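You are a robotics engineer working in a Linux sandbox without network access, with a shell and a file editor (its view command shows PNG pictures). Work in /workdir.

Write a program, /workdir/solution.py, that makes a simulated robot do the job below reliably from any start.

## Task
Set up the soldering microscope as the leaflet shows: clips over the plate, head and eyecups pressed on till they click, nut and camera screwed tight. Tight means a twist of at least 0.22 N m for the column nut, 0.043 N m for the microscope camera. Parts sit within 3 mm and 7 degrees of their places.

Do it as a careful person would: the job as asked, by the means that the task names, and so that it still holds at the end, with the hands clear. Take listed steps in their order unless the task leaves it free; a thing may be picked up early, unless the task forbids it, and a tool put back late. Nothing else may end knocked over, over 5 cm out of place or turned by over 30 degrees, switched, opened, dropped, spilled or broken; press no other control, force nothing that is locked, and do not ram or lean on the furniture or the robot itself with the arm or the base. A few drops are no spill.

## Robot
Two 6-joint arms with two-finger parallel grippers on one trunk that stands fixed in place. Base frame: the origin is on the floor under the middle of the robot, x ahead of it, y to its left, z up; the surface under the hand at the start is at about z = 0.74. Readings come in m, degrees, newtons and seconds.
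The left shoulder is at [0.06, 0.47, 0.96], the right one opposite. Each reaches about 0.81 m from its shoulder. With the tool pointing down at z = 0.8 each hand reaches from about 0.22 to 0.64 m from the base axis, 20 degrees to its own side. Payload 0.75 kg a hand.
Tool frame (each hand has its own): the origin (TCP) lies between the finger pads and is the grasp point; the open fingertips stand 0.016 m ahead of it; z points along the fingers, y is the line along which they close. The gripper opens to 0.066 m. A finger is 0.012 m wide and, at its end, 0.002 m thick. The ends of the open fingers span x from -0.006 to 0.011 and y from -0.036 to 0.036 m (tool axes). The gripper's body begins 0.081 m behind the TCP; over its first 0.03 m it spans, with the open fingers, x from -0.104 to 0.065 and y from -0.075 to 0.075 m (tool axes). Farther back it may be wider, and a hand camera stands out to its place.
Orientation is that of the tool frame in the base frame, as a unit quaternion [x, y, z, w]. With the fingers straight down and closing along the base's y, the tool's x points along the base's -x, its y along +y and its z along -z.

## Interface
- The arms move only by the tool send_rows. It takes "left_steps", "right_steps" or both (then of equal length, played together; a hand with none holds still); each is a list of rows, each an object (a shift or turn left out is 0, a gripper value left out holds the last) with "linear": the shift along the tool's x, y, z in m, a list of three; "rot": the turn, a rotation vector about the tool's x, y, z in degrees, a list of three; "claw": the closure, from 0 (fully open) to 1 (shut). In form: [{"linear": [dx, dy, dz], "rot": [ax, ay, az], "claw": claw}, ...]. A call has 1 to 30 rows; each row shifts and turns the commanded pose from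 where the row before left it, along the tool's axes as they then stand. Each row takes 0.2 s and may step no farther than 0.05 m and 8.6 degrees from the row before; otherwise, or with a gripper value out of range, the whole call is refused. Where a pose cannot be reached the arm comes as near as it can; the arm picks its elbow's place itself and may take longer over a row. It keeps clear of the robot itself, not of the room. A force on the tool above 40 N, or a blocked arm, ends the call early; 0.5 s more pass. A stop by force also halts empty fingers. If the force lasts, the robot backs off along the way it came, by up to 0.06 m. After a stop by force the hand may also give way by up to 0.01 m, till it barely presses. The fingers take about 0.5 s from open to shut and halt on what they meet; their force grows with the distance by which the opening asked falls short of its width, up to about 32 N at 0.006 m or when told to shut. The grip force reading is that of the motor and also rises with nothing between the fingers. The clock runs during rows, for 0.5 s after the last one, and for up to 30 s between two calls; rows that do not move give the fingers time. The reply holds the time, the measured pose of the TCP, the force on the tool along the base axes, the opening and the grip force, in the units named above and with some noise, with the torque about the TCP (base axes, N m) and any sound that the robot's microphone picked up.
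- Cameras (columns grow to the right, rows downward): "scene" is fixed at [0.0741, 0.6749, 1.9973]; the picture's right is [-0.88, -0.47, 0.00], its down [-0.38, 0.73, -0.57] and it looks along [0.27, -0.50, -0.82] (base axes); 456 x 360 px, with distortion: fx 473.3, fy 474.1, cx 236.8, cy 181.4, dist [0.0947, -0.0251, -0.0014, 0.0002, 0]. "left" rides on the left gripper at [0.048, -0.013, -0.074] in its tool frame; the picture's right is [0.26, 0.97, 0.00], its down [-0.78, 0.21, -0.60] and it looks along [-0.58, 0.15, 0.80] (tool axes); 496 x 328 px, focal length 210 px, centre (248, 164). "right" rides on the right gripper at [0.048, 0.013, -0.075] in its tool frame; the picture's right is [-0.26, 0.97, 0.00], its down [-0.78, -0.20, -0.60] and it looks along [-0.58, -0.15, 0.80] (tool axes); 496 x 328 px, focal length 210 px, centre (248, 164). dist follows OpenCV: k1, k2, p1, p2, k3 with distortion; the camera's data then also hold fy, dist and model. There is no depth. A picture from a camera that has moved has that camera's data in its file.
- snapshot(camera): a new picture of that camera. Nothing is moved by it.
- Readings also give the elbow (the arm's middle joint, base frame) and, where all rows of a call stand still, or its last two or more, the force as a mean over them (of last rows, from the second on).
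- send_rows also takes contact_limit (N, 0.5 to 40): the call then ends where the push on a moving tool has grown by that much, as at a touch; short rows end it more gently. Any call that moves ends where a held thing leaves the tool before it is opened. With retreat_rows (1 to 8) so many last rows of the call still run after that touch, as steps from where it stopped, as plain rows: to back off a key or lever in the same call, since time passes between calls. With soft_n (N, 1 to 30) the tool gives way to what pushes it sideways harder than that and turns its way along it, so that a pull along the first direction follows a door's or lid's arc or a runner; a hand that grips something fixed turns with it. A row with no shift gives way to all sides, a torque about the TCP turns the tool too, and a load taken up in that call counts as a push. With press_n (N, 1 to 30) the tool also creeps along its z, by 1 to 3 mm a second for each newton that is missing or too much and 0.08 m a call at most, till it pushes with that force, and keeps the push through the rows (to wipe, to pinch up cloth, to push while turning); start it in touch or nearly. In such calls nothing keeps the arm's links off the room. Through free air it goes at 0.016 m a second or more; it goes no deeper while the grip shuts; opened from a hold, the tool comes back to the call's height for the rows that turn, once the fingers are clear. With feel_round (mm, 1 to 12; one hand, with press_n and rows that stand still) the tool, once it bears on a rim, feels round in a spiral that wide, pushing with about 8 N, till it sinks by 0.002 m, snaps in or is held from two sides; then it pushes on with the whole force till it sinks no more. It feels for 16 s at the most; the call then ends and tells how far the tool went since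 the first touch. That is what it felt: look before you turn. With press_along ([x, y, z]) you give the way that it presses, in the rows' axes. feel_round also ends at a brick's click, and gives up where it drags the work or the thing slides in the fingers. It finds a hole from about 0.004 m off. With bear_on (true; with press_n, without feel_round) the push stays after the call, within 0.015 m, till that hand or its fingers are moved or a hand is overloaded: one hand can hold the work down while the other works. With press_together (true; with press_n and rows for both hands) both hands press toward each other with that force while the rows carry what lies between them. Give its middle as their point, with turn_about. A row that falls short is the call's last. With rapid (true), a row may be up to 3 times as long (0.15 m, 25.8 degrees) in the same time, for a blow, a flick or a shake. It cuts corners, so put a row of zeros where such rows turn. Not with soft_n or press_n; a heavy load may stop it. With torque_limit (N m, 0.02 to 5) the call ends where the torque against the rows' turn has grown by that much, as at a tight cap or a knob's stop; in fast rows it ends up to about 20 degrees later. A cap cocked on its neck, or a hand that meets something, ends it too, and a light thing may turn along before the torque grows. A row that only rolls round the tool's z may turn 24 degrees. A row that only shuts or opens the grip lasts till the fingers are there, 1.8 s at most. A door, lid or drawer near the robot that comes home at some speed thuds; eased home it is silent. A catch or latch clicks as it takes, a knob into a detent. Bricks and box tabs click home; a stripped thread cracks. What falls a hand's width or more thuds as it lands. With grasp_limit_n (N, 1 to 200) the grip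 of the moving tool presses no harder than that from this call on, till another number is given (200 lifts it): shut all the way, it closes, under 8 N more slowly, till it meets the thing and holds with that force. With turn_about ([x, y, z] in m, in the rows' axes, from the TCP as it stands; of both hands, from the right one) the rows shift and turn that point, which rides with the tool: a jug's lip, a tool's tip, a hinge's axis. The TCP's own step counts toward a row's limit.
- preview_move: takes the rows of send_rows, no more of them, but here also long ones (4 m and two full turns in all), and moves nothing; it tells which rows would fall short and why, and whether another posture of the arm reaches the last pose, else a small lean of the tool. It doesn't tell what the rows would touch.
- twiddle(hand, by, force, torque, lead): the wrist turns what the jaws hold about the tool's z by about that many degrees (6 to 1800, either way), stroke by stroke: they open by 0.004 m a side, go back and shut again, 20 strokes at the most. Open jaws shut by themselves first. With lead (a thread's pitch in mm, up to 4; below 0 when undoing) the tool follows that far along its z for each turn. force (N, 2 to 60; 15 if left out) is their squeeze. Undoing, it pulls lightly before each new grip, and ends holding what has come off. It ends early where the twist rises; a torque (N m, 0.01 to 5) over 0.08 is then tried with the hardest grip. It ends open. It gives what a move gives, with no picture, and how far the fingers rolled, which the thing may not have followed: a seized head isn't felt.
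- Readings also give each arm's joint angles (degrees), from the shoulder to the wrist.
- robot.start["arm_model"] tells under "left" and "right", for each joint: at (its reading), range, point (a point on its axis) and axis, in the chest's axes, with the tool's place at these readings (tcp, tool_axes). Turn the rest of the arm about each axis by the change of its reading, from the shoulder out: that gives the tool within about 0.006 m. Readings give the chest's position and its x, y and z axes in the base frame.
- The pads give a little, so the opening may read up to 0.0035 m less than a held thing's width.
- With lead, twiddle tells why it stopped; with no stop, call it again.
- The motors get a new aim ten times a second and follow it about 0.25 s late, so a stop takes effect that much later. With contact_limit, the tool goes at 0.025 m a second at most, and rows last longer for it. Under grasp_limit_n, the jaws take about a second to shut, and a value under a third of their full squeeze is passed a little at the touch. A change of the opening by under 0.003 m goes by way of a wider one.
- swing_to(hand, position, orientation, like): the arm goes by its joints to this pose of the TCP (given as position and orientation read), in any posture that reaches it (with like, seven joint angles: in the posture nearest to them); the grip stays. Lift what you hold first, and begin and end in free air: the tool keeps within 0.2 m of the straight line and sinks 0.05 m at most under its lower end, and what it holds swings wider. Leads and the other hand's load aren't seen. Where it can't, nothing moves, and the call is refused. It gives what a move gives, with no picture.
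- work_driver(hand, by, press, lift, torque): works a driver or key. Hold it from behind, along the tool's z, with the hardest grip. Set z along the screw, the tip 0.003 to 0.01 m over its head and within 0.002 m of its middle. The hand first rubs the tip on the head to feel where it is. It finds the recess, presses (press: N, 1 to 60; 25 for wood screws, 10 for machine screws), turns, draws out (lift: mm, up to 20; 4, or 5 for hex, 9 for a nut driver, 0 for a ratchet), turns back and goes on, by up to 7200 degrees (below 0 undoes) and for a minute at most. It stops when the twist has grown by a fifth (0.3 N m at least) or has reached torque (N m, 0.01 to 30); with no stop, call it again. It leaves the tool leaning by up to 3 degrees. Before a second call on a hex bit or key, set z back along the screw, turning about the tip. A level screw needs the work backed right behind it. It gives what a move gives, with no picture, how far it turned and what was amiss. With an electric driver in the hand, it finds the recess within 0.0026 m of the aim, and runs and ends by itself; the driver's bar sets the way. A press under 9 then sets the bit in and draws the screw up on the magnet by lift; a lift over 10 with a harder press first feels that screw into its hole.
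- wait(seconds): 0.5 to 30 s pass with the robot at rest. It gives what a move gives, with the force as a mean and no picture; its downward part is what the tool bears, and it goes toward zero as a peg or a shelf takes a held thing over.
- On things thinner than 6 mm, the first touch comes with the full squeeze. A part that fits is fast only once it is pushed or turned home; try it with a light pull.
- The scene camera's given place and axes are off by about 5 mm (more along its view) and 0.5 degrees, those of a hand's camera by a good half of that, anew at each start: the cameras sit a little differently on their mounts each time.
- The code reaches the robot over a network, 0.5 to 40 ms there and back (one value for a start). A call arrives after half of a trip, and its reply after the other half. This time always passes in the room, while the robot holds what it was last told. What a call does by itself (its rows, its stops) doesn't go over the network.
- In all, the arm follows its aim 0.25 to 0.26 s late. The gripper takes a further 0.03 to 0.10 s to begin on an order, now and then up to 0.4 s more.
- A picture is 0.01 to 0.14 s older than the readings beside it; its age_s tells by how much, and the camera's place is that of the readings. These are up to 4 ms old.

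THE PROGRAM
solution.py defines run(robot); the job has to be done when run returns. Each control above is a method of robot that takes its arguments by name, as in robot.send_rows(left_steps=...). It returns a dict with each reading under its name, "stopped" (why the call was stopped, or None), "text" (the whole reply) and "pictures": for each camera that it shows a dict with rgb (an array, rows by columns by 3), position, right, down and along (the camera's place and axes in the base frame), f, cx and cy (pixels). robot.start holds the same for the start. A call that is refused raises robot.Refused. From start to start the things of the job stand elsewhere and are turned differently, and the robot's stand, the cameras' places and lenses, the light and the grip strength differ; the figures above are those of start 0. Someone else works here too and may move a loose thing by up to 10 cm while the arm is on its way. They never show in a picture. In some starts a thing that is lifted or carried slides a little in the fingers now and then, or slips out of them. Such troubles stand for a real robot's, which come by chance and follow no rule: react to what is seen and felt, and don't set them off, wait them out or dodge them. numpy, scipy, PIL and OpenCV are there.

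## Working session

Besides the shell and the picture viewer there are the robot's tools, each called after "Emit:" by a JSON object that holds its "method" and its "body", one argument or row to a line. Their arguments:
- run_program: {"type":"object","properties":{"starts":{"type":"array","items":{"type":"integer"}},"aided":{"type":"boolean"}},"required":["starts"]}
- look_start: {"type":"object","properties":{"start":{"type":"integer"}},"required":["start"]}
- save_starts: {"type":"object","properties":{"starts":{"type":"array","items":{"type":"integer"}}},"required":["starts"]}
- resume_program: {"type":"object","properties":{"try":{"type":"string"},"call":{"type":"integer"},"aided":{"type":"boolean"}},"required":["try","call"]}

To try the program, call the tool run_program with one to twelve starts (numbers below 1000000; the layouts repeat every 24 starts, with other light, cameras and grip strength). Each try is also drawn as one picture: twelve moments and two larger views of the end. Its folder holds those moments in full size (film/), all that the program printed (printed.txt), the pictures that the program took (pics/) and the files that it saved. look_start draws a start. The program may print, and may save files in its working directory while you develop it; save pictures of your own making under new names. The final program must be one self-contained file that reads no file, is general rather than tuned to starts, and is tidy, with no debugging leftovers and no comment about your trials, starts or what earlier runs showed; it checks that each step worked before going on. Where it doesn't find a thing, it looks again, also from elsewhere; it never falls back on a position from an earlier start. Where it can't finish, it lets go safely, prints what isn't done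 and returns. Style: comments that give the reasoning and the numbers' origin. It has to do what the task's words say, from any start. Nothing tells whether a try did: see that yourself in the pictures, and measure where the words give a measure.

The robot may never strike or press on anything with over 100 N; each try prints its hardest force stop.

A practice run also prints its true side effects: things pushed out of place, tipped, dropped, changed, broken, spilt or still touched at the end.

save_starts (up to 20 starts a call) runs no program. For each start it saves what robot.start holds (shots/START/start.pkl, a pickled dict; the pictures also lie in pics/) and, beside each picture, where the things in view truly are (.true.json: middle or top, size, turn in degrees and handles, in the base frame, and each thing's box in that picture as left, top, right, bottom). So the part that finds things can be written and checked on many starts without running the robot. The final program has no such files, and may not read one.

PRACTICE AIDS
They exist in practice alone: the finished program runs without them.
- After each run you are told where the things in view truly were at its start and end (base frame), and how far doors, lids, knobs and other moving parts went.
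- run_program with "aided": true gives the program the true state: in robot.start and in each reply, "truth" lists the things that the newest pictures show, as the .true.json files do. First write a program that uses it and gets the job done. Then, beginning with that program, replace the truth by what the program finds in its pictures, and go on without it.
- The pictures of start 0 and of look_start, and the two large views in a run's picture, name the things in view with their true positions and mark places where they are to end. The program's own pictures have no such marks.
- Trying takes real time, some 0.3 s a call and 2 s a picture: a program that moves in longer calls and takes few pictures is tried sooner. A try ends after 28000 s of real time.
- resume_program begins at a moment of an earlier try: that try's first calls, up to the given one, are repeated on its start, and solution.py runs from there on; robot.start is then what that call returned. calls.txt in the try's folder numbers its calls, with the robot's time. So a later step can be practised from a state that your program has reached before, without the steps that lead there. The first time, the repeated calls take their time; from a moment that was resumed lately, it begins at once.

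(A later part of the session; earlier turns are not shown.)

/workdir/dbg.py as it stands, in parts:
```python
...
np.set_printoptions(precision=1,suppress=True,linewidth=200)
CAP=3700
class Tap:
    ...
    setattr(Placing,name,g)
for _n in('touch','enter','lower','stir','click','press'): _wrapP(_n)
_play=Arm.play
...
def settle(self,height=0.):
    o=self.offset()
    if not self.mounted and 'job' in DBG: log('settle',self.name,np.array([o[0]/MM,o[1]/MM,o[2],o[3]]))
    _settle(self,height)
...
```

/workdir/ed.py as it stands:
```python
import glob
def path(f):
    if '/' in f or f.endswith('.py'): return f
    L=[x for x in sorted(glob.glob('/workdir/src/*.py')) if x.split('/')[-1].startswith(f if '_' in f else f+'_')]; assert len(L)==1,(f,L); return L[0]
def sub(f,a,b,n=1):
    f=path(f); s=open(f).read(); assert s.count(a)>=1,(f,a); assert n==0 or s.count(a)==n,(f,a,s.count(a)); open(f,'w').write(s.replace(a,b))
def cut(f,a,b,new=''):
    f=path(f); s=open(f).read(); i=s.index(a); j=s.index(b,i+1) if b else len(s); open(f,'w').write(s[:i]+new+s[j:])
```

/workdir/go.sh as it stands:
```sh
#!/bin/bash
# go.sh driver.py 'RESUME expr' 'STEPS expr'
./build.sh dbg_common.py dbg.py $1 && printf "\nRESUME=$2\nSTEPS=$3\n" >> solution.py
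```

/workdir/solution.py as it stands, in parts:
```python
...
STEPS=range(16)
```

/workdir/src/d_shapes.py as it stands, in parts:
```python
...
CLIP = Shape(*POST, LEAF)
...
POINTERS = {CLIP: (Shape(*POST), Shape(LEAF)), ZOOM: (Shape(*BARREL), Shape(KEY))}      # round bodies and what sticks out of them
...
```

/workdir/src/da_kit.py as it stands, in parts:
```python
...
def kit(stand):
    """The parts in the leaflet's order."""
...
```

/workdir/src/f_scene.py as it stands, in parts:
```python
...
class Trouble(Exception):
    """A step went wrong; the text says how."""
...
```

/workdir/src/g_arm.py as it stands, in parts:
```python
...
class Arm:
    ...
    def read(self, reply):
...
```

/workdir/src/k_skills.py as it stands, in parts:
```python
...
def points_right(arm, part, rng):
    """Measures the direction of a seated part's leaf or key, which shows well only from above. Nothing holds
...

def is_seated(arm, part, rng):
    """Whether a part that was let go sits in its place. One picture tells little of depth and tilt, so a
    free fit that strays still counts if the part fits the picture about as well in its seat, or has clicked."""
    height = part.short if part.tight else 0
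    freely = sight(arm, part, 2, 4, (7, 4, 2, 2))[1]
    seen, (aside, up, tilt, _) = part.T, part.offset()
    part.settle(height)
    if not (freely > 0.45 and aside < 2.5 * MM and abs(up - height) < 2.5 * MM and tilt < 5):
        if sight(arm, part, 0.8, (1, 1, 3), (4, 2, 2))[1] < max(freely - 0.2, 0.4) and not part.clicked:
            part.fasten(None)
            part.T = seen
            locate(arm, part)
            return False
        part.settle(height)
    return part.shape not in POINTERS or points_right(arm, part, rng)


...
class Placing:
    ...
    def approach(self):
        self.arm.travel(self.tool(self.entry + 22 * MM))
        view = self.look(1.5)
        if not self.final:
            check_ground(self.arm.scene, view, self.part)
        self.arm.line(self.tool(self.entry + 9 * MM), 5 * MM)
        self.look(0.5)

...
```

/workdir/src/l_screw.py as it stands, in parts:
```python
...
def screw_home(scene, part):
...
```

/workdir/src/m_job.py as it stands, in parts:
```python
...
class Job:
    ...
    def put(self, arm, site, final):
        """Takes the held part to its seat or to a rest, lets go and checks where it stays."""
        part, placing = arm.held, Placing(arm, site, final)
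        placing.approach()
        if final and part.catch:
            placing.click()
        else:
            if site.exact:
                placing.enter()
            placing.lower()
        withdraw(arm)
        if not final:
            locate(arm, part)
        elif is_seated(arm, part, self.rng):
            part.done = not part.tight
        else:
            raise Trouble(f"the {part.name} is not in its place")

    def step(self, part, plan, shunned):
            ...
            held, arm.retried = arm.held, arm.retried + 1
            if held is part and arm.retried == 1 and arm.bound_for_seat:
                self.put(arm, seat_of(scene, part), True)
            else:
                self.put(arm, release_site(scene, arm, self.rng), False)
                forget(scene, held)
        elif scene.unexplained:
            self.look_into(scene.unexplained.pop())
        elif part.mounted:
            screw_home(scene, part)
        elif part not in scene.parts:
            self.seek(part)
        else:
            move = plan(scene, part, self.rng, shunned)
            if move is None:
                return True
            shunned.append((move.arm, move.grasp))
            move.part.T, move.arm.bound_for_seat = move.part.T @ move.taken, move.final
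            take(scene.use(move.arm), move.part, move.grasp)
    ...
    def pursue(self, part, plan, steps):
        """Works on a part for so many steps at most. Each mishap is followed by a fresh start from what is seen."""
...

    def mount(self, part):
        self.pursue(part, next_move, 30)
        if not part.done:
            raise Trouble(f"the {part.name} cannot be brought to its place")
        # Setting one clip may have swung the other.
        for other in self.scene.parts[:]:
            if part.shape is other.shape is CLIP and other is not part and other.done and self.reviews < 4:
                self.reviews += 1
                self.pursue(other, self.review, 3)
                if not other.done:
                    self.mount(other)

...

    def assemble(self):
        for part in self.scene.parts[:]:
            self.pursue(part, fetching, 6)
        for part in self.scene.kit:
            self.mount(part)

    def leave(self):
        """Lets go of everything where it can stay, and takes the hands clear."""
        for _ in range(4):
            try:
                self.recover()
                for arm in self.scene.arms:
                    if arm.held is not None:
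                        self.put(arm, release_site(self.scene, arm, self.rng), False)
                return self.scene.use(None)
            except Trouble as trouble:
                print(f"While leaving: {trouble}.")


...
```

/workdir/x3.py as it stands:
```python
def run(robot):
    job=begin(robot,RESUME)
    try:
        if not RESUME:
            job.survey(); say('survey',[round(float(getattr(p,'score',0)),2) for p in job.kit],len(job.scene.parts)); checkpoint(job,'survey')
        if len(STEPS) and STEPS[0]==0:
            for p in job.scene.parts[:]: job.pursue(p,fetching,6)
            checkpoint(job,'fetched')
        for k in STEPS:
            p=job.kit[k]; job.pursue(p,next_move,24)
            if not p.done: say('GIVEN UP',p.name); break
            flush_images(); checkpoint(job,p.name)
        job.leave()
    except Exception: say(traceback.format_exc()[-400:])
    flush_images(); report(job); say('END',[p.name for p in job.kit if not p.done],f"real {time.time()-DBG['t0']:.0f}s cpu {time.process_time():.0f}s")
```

```bash
cd /workdir; cat src/i_f*
```

```text
# ---------------------------------------------------------------- finding the parts

PALETTE = np.array([WHITE, BLACK, RED, YELLOW, GREEN, BLUE, NAVY, STEEL], float)


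def tint(rgb):
    """A colour as its hue (three shares of its brightness) and the logarithm of that brightness."""
    lifted = np.asarray(rgb, np.float32)[..., :3] + 14          # keeps the hue of dark pixels calm
    level = lifted.mean(-1, keepdims=True)
    return np.concatenate([lifted / level, np.log(level)], -1)


def likeness(seen, wanted, darker, lighter, hue):
    """0 to 1: whether a tint can be the wanted one, in shade or in full light."""
    hue = hue + 0.22 * np.linalg.norm(wanted[..., :3] - 1, axis=-1)
    level = seen[..., 3] - wanted[..., 3]
    off = np.maximum(np.maximum(-level - darker, level - lighter), 0) / 0.13
    return np.exp(-0.5 * (((seen[..., :3] - wanted[..., :3]) ** 2).sum(-1) / hue ** 2 + off ** 2))


def palette_table():
    """How well each colour, in steps of 4, matches each of the palette; sides get as little as a fifth of the light."""
    seen = tint(np.indices((64,) * 3).reshape(3, -1).T * 4 + 2)
    dimmest = [0.6, 0.1, 0.25, 0.35, 0.2, 0.35, 0.2, 0.3]
    return np.stack([np.max([likeness(seen, tint(colour * light), 0.15, 0.15, 0.07) for light in np.geomspace(low, 1.25, 6)], 0)
                     for colour, low in zip(PALETTE, dimmest)], -1)


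MATCHES = palette_table()


def evidence(view, scene):
    """For each pixel: how much it speaks for (up to 1) or against (to -1) an unknown thing of each
    colour of the palette, and the depth of the known thing behind it (0 where it tells nothing)."""
    width, height = view.size
    uv = grid(np.arange(0, height, 2), np.arange(0, width, 2))[:, ::-1] + 0.5
    placed = view.placed(scene.things)
    depth, colour, which = cast(view, placed, uv)
    plain = np.isin(which, [k for k, (thing, _) in enumerate(placed) if thing in (scene.table, scene.board, scene.stand)])
    gain = np.median(lookup(view.rgb, uv)[plain] / colour[plain, :3], 0) if plain.sum() > 300 else np.ones(3)
    rgb = np.clip(view.rgb / gain, 0, 255).astype(np.uint8)

    def full(values):
        return cv2.resize(values.astype(np.float32).reshape((height + 1) // 2, (width + 1) // 2, -1), (width, height),
                          interpolation=cv2.INTER_NEAREST)

    seen, expected = tint(rgb), tint(full(colour[:, :3]))
    match = MATCHES[(rgb >> 2) @ np.array([4096, 64, 1])]
    usual = likeness(seen, expected, 0.55, 0.2, 0.045)[..., None]
    votes = match * (1 - usual) - usual * (1 - match)
    # Steel, and white in the shade, are as grey as the board; they show by streaks where the board is smooth.
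    level = cv2.cvtColor(rgb, cv2.COLOR_RGB2GRAY)
    streaks = cv2.absdiff(level, cv2.medianBlur(level, 11)) / (level + np.float32(14))
    smooth = usual[..., 0] * np.exp(-0.5 * (cv2.GaussianBlur(streaks, (0, 0), 0.8) / 0.06) ** 2)
    mirrored = np.maximum(match[..., -1], 0.85 * (1 - match[..., 1:5].max(-1)))         # steel also mirrors the blue table
    votes[..., -1] = mirrored * (1 - smooth) - smooth
    votes[..., 0] = match[..., 0] * (1 - smooth) - smooth * (1 - 0.6 * match[..., 0])
    # Along the known things' own edges a pixel's doubt in their places would pass for something new.
    busy = cv2.morphologyEx(expected, cv2.MORPH_GRADIENT, np.ones((5, 5))).max(-1) > 0.1
    return votes, np.where(busy, 0, full(np.where(plain, depth, 0)))


class Volume:
    """For each 4 mm cell over the bench and each colour: whether the pictures agree that it is there."""

    STEP = 4 * MM

    def __init__(self, scene, views):
        self.scene, self.corner = scene, scene.board.T @ shift(WORK_X[0], WORK_Y[0], -6 * MM)
        self.size = (np.array([np.ptp(WORK_X), np.ptp(WORK_Y), 0.1]) / self.STEP).astype(int)
        cells = np.indices(self.size, np.float32).reshape(3, -1) * np.float32(self.STEP)
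        votes, weights = np.zeros((cells.shape[1], len(PALETTE)), np.float32), np.zeros(cells.shape[1], np.float32)
        for view in views:
            said, depth = evidence(view, scene)
            M = (inv(view.T) @ self.corner).astype(np.float32)
            x, y, z = M[:3, :3] @ cells + M[:3, 3:]
            scale = np.float32(view.f) / np.maximum(z, 0.02)
            u, v = x * scale + np.float32(view.centre[0] + 0.5), y * scale + np.float32(view.centre[1] + 0.5)
            cell = np.flatnonzero((z > 0.04) & (z < 0.6) & (u >= 0) & (u < view.size[0]) & (v >= 0) & (v < view.size[1]))
            pixel = v[cell].astype(int) * view.size[0] + u[cell].astype(int)
            open_to = z[cell] < depth.ravel()[pixel]
            cell, pixel = cell[open_to], pixel[open_to]
            weight = np.minimum(0.28 / z[cell], 1.3) ** 2
            votes[cell] += said.reshape(-1, len(PALETTE))[pixel] * weight[:, None]
            weights[cell] += weight
        votes /= weights[:, None] + 0.8
        behind, aside, _ = apply(inv(scene.leaflet.T) @ self.corner, cells.T).T
        votes[(behind > -8 * MM) & (np.abs(aside) < 0.225)] = -0.3              # the leaflet and its prop
        self.votes = np.ascontiguousarray(votes.T).reshape(-1, *self.size)
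        # Steel shows thinner than it is, while ghosts are thick; so it counts by how it stands out from what is round it.
        self.votes[-1] -= 0.5 * cv2.GaussianBlur(self.votes[-1], (0, 0), 2.5) * (weights / (weights + 0.8)).reshape(self.size)

    def scores(self, T, points, colours):
        """The mean vote for coloured points at each of many poses."""
        where = carry(inv(self.corner) @ T, points) / self.STEP
        total = sum(map_coordinates(self.votes[k], np.moveaxis(where[:, colours == k], -1, 0), order=1).sum(1)
                    for k in set(colours))
        return total / len(points)

    def clear(self, thing):
        """Takes away the votes that a newly found thing accounts for."""
        middle = apply(inv(self.corner), thing.middle) / self.STEP
        reach = thing.shape.radius / self.STEP + 2
        cells = grid(*[np.arange(max(0, int(m - reach)), min(n, int(m + reach) + 1)) for m, n in zip(middle, self.size)])
        inside = cells[thing.shape.distance(apply(inv(thing.T) @ self.corner, cells * self.STEP)) < 4 * MM].astype(int)
        self.votes[(slice(None), *inside.T)] = -0.3

    def peaks(self, colours, count, height=0.1):
        """The places where the votes for some colours are thickest, 30 mm apart at least."""
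        strength = np.maximum(self.votes[colours, :, :, :int(height / self.STEP)].max(0) - 0.1, 0) ** 2
        plan, found = cv2.GaussianBlur(strength.sum(2), (0, 0), 1.5), []
        least = max(0.04 * plan.max(), 0.004)
        while len(found) < count and plan.max() > least:
            i, j = np.unravel_index(plan.argmax(), plan.shape)
            found.append(np.array([i, j, strength[max(i - 2, 0):i + 3, max(j - 2, 0):j + 3].sum((0, 1)).argmax()]))
            cv2.circle(plan, (int(j), int(i)), int(30 * MM / self.STEP), 0, -1)
        return apply(self.corner, np.reshape(found, (-1, 3)) * self.STEP)

    def guesses(self, shape, key, count, rng):
        """So many distinct poses of a shape, whose colour `key` stands out most; the likeliest first."""
        points, colours = speckles(shape, 160)
        key = (PALETTE == key).all(1).argmax()
        n, seeds = 9000 if np.abs(shape.middle[:2]).max() > MM else 3000, []
        for peak in self.peaks([key], count + 2, 2 * shape.radius + 8 * MM):
            # Random poses that put a point of that colour there: upright, lying, upside down or leaning.
            lean = rng.choice([0, 90, 180], n, p=[0.35, 0.55, 0.1]) + rng.normal(size=n) * rng.choice([2, 22], n, p=[0.65, 0.35])
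            spin = np.where(rng.random(n) < 0.7, rng.choice([90, 270], n), rng.uniform(0, 360, n))     # mostly on a flank
            R = Rotation.from_euler("ZYZ", np.c_[rng.uniform(0, 360, n), lean, spin], degrees=True).as_matrix()
            place = peak + rng.normal(size=(n, 3)) * 3 * MM - np.einsum("nij,nj->ni", R, rng.choice(points[colours == key], n))
            place[:, 2] = self.scene.ground(place + R @ shape.middle) - (R[:, 2] @ points.T).min(1)
            T = poses(R, place)
            seeds += list(T[distinct(T, self.scores(T, points[::3], colours[::3]), shape, 3)])
        if not seeds:
            return []
        T = np.array(seeds)
        best = self.scores(T, points, colours)
        for size in np.geomspace(1, 0.15, 8):
            step = rng.normal(size=(len(T) * 30, 6)) * size * np.repeat([3 * MM, 9 * DEG], 3)
            nudge = poses(Rotation.from_rotvec(step[:, 3:]).as_matrix(), step[:, :3])
            tried = T.repeat(30, 0) @ pose(None, shape.middle) @ nudge @ pose(None, -shape.middle)
            scores = self.scores(tried, points, colours).reshape(len(T), 30)
            better = scores.max(1) > best
            T[better] = tried[scores.argmax(1) + 30 * np.arange(len(T))][better]
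            best = np.maximum(best, scores.max(1))
        return [T[k] for k in distinct(T, best, shape, count) if best[k] > 5 / count * best.max()]


def speckles(shape, count):
    """Points on a shape with the numbers of their colours in the palette."""
    points, faces = shape.surface(count)
    return points, np.linalg.norm(tint(shape.colours[faces])[:, None] - tint(PALETTE), axis=2).argmin(1)


def distinct(T, scores, shape, count):
    """The best of many poses that differ in place, in their axis or in the lie of what sticks out."""
    tips = carry(T, np.array([[0, 0, 0], [0, 0, 2 * shape.middle[2]], shape.middle * [3, 3, 1]]))
    scores, chosen = scores.copy(), []
    while len(chosen) < count and scores.max() > -np.inf:
        chosen.append(scores.argmax())
        apart = np.linalg.norm(tips - tips[chosen[-1]], axis=2).max(1)
        scores[(apart < 0.5 * shape.radius) & (T[:, :3, 2] @ T[chosen[-1], :3, 2] > 0.7)] = -np.inf
    return chosen


def best_views(views, thing, count):
    """The views that show a thing largest, clear of the fingers."""
    points, worth = apply(thing.T, thing.shape.surface(12)[0]), []
    for view in views:
        local = apply(inv(view.T), points)
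        uv = view.pixels(local)
        free = view.inside(uv) & (local[:, 2] > 0.03)
        if free.any():
            free &= cast(view, [(t, t.T) for t in view.near], uv.clip(0, view.size))[2] < 0
        worth.append(free.mean() / np.linalg.norm(local, axis=1).mean())
    return [views[k] for k in np.argsort(worth)[::-1][:count] if worth[k] > 0.6]


def pointer_votes(part, views, scene):
    """For each turn of a part, in steps of 2 degrees: how much the pictures' edges speak for or against its leaf
    or key being there. Where that would be hidden they say nothing; one clear picture gives about 0.4."""
    body, pointer = POINTERS[part.shape]
    others, votes = [t for t in scene.things if t is not part] + [Thing(body, part.T)], np.zeros((18, 10))
    for view in views:
        for sector in range(len(votes)):
            tried = Thing(pointer, part.T @ turn(EZ, 20 * sector + 9))
            outline, seen = Outline(view, others + [tried], [tried], spacing=1.5), inv(view.T) @ tried.T
            if len(outline.uv):
                scores = edge_scores(view, outline, seen @ turns(EZ, range(-9, 10, 2)) @ inv(seen), 1.0)
                votes[sector] += (scores - 0.3) * min(len(outline.uv) / 30, 1)
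    return votes.ravel()


def levelled(part, scene):
    """The nearest pose in which a part stands or lies flat on the ground."""
    axis, middle = part.T[:3, 2], part.middle
    T = pose(align(axis, axis * ([0, 0, 1] if abs(axis[2]) > 0.7 else [1, 1, 0])) @ part.T[:3, :3])
    if part.shape is CLIP and abs(axis[2]) <= 0.7:      # it rolls until its leaf, 4 degrees below level, meets the ground
        T = T @ turn(EZ, -np.sign(T[2, 1]) * (4 + np.degrees(np.arcsin(T[2, 0]))))
    T = moved(T, middle - apply(T, part.shape.middle))
    skin = apply(T, part.shape.vertices)
    return moved(T, (scene.ground(skin) - skin[:, 2]).max() * EZ)


def recognise(part, guesses, volume, views, scene):
    """Puts a part at the best of some guessed poses and their twins, and returns how convincing that is:
    the share of its edges that the pictures show, half its colours' votes, less for not resting on anything."""
    others, points = [t for t in scene.things if t is not part], speckles(part.shape, 700)

    def judged(T, shift_mm=6, turn_deg=15):
        part.T = T
        doubt = information(np.eye(4), shift_mm, turn_deg, part.middle - T[:3, 3])
        share, count = fit(best_views(views, part, 5), others + [part], {part: doubt}, (), (6, 3, 2))[part]
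        skin = apply(part.T, part.shape.vertices)
        afloat = abs((skin[:, 2] - scene.ground(skin)).min())
        colour = volume.scores(part.T[None], *points)[0]
        doubt = np.clip(20 * afloat - 0.05, 0, 0.15) + 0.1 * (part.key is STEEL)            # any streak passes for steel
        return share * count / (count + 25) + 0.5 * colour - doubt, part.T

    results = [(0.0, part.T)]
    for T in guesses:
        results.append(judged(T))
        if results[-1][0] > 0.9:
            break
    score, T = max(results, key=lambda result: result[0])
    if score > 0.35 and len(part.twins):
        twins = T @ part.twins
        results += [judged(twins[k]) for k in np.argsort(-volume.scores(twins, *points))[:5]]
    score, part.T = max(results, key=lambda result: result[0])
    if score > 0.35 and part.shape is ZOOM:
        score, part.T = judged(part.T @ turn(EZ, 2 * pointer_votes(part, best_views(views, part, 8), scene).argmax()))
    if score > 0.35:                            # most parts lie flat, which pictures from afar show poorly
        free, flat = part.T, judged(levelled(part, scene), (4, 4, 0.3), (0.5, 0.5, 10))
        score, part.T = max([(score, free), flat], key=lambda result: result[0] + 0.06 * (result is flat))
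    if part.flip is not None and part.T[2, 2] < 0:
        part.T = part.T @ part.flip
    if part.shape is NUT and part.T[2, 2] < -0.7:       # its narrow base shows from near by only
        part.T = part.T @ about(8.35, EX, 180)
    return score


def identify(wanted, views, scene, rng, bar):
    """Looks for parts in some views; those that convince are put into the scene. Plain colours go first, then
    big parts before small ones, which would fit inside them. Big parts leave ghosts in the votes round them, which
    would drown the small clips; so those, and what was missed, get fresh votes and more guesses."""
    earlier = [part for part in wanted if part in scene.parts]
    scene.parts = [part for part in scene.parts if part not in wanted]
    wanted = sorted(wanted, key=lambda part: (part not in earlier, part.key in (BLACK, STEEL), -part.shape.areas.sum()))
    for batch, count in (([part for part in wanted if part.shape is not CLIP], 10), (wanted, 18)):
        batch = [part for part in batch if part not in scene.parts]
        volume = Volume(scene, views) if batch else None
        for part in batch:
            score = recognise(part, [part.T], volume, views, scene) if part in earlier else 0
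            if score < bar:
                score = recognise(part, volume.guesses(part.shape, part.key, count, rng), volume, views, scene)
            part.score = score
            if score > bar and all(other.shape.distance(apply(inv(other.T), part.middle[None]))[0] > 0 for other in scene.parts):
                scene.parts.append(part)
                volume.clear(part)


def find_parts(wanted, views, scene, rng, rounds):
    """Finds parts in the views at hand, then checks them, and seeks the rest, in closer ones."""
    for turn_number in range(rounds):
        identify(wanted, views, scene, rng, max(0.7 - 0.04 * turn_number, 0.55))
        missing = [part for part in wanted if part not in scene.parts]
        if turn_number > 0:
            wanted = missing
        if not wanted or turn_number == rounds - 1:
            break
        spots = [part.middle for part in wanted if part not in missing]
        if missing:
            spots += list(Volume(scene, views).peaks(np.arange(len(PALETTE)), 2 + 2 * len(missing)))
        if spots:
            count = int(np.clip(len(spots) * 0.8, 2, 14))
            views = views + tour(scene, plan_survey(scene.arms, scene, np.array(spots), views, count, (0.17, 0.27), rng))
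    return not missing
```

```bash
cd /workdir; cat runs/05[3-7]*/log.txt | grep " POINT stage clip" | awk '{print $8, $10, $15}' | sort -n | head -30; cat runs/05[3-7]*/log.txt | grep " POINT stage clip" | head -3
```

```text
at0 turned [-106.0,
at0 turned [-117.0,
at0 turned [-121.0,
at0 turned [-151.0,
at0 turned [-151.0,
at0 turned [-153.0,
at0 turned [-153.0,
at0 turned [-153.0,
at0 turned [-153.0,
at0 turned [-153.0,
at0 turned [-153.0]
at0 turned [-154.0,
at0 turned [-154.0,
at0 turned [-154.0,
at0 turned [-155.0,
at0 turned [-155.0,
at0 turned [-2.0,
at0 turned [-26.0,
at0 turned [-26.0,
at0 turned [-27.0,
at0 turned [-27.0,
at0 turned [-27.0,
at0 turned [-27.0,
at0 turned [-27.0,
at0 turned [-27.0,
at0 turned [-27.0,
at0 turned [-27.0]
at0 turned [-28.0,
at0 turned [-28.0,
at0 turned [-29.0,
[162]  POINT stage clip best 0 0.62 at0 0.62 turned by -0 now 0.6 [-47.0, -26.0]
[286]  POINT stage clip best 0 0.58 at0 0.58 turned by -0 now -0.6 [-155.0, -26.0]
[197]  POINT stage clip best 18 0.61 at0 -0.14 turned by 18 now 18.1 [6.0, -6.0]
```

```bash
cd /workdir; cat runs/05[3-7]*/log.txt | grep "  POINT stage clip" | awk '{print $7, $9, $14, $15, $16}' | sort -n | awk '{printf "%s | ", $0} NR%4==0{print ""}'
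```

```text
0.45 0.45 -0.1 [-154.0, -26.0] | 0.46 0.46 -1.4 [-27.0, -155.0] | 0.46 0.46 0.0 [-26.0, -154.0] | 0.47 0.47 0.3 [-153.0, -25.0] | 
0.49 0.03 -79.0 [-106.0, 44.0] | 0.49 0.49 -2.7 [-29.0, 11.0] | 0.49 0.49 0.2 [-29.0, -154.0] | 0.49 0.49 0.8 [-27.0, -153.0] | 
0.50 0.08 4.2 [-29.0, 74.0] | 0.50 0.50 0.1 [-27.0]  | 0.50 0.50 2.2 [-151.0, -27.0] | 0.51 0.51 -0.0 [-153.0, -24.0] | 
0.51 0.51 0.0 [-27.0, -88.0] | 0.51 0.51 0.4 [6.0, -26.0] | 0.52 0.43 -1.4 [-94.0, -27.0] | 0.52 0.43 -1.8 [-30.0, 71.0] | 
0.52 0.52 -0.3 [-153.0, -28.0] | 0.53 0.53 -0.0 [-154.0, -26.0] | 0.53 0.53 -0.5 [-27.0, -74.0] | 0.53 0.53 0.2 [-153.0, -26.0] | 
0.53 0.53 0.5 [13.0, -26.0] | 0.53 0.53 1.9 [-28.0, -151.0] | 0.54 0.39 2.9 [-87.0, -25.0] | 0.55 0.34 1.0 [-89.0, -25.0] | 
0.56 0.56 -0.9 [-2.0, -27.0] | 0.58 0.58 -0.5 [-154.0, -25.0] | 0.58 0.58 -0.6 [-155.0, -26.0] | 0.58 0.58 -2.9 [-30.0, 126.0] | 
0.58 0.58 0.3 [-90.0, -26.0] | 0.59 0.59 2.0 [-30.0, -152.0] | 0.60 0.42 1.9 [70.0, -25.0] | 0.61 -0.07 -7.8 [-121.0, -33.0] | 
0.61 -0.14 18.1 [6.0, -6.0] | 0.61 0.61 -2.4 [-71.0, -29.0] | 0.61 0.61 0.4 [-153.0]  | 0.61 0.61 2.9 [38.0, -24.0] | 
0.62 0.57 -0.1 [-153.0, -27.0] | 0.62 0.62 0.3 [-26.0, 12.0] | 0.62 0.62 0.6 [-47.0, -26.0] | 0.63 -0.15 -8.7 [13.0, -36.0] | 
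0.63 0.45 1.0 [-43.0, -26.0] | 0.63 0.50 0.0 [-28.0, 15.0] | 0.63 0.63 -1.0 [-117.0, -27.0] | 0.63 0.63 -1.2 [129.0, -28.0] | 
0.63 0.63 1.9 [-151.0, -26.0] | 0.64 0.64 -1.1 [-155.0, 61.0] | 0.72 0.09 -2.2 [-27.0, -88.0] | 0.83 0.83 -0.2 [-27.0, -154.0] | 
0.87 0.87 0.8 [-27.0, -153.0] | 1.02 -0.06 -3.8 [-31.0]  | 
```

```bash
cd /workdir; cat > e.py <<'EOF'
from ed import *
sub('k_sk','''        part.settle(height)
    return part.shape not in POINTERS or points_right(arm, part, rng)
''','''        part.settle(height)
    return True
''')
sub('k_sk','def is_seated(arm, part, rng):','def is_seated(arm, part):')
sub('m_job','''        elif is_seated(arm, part, self.rng):
            part.done = not part.tight
''','''        elif is_seated(arm, part):
            part.done = not part.tight and part.shape not in POINTERS
''')
sub('m_job','''        placing.approach()
''','''        for other in self.scene.parts:          # handling one clip may swing the other
            other.done &= not other.shape is part.shape is CLIP
        placing.approach()
''')
sub('m_job','''        elif part.mounted:
            screw_home(scene, part)
''','''        elif part.mounted and part.tight:
            screw_home(scene, part)
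        elif part.mounted:
            part.done = points_right(min(scene.arms, key=lambda arm: arm.parked), part, self.rng)
''')
cut('m_job','    def mount(self, part):','    def leave(self):','''    def assemble(self):
        for part in self.scene.parts[:]:
            self.pursue(part, fetching, 6)
        for _ in range(len(self.scene.kit) + 8):            # a clip's turn may come more than once
            for part in [part for part in self.scene.kit if not part.done][:1]:
                self.pursue(part, next_move, 30)
                if not part.done:
                    raise Trouble(f"the {part.name} cannot be brought to its place")

''')
sub('i_f','''            part.score = score
''','')
s=open('x3.py').read()
s=s.replace('''        for k in STEPS:
            p=job.kit[k]; job.pursue(p,next_move,24)
''','''        for _ in range(24):
            L=[job.kit[k] for k in STEPS if not job.kit[k].done]
            if not L: break
            p=L[0]; job.pursue(p,next_move,30)
''').replace("[round(float(getattr(p,'score',0)),2) for p in job.kit],","")
open('x3.py','w').write(s)
sub('dbg.py',"for _n in('touch','enter','lower','stir','click','press')","for _n in('touch','enter','lower','stir','click','press','find_slot')")
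sub('dbg.py','CAP=3700','CAP=2700')
EOF
python e.py; ./go.sh x3.py None 'range(3)'; export OMP_NUM_THREADS=1 OPENBLAS_NUM_THREADS=1; (python t52.py 2 8 &  python t52.py 15 20; wait)
```

```text
2973 solution.py
2 (3s); clip: l11/-50>r1/0; camera: r1/-20>screw 41> [17s]
15 (3s); clip: l4/-90>l7/50; clip: l5/60>l7/-50>l0/0; body: r3/30(microscope head)>r10/-120>r3/40>r2/-30 [23s]
8 (3s); clip: l7/-50>l1/-10; clip: l8/-50>l0/0; spacer: l0/10>l2/30 [19s]
20 (3s); clip: r6/-40>r0/0; nut: l0/0>r0/0 [16s]
```

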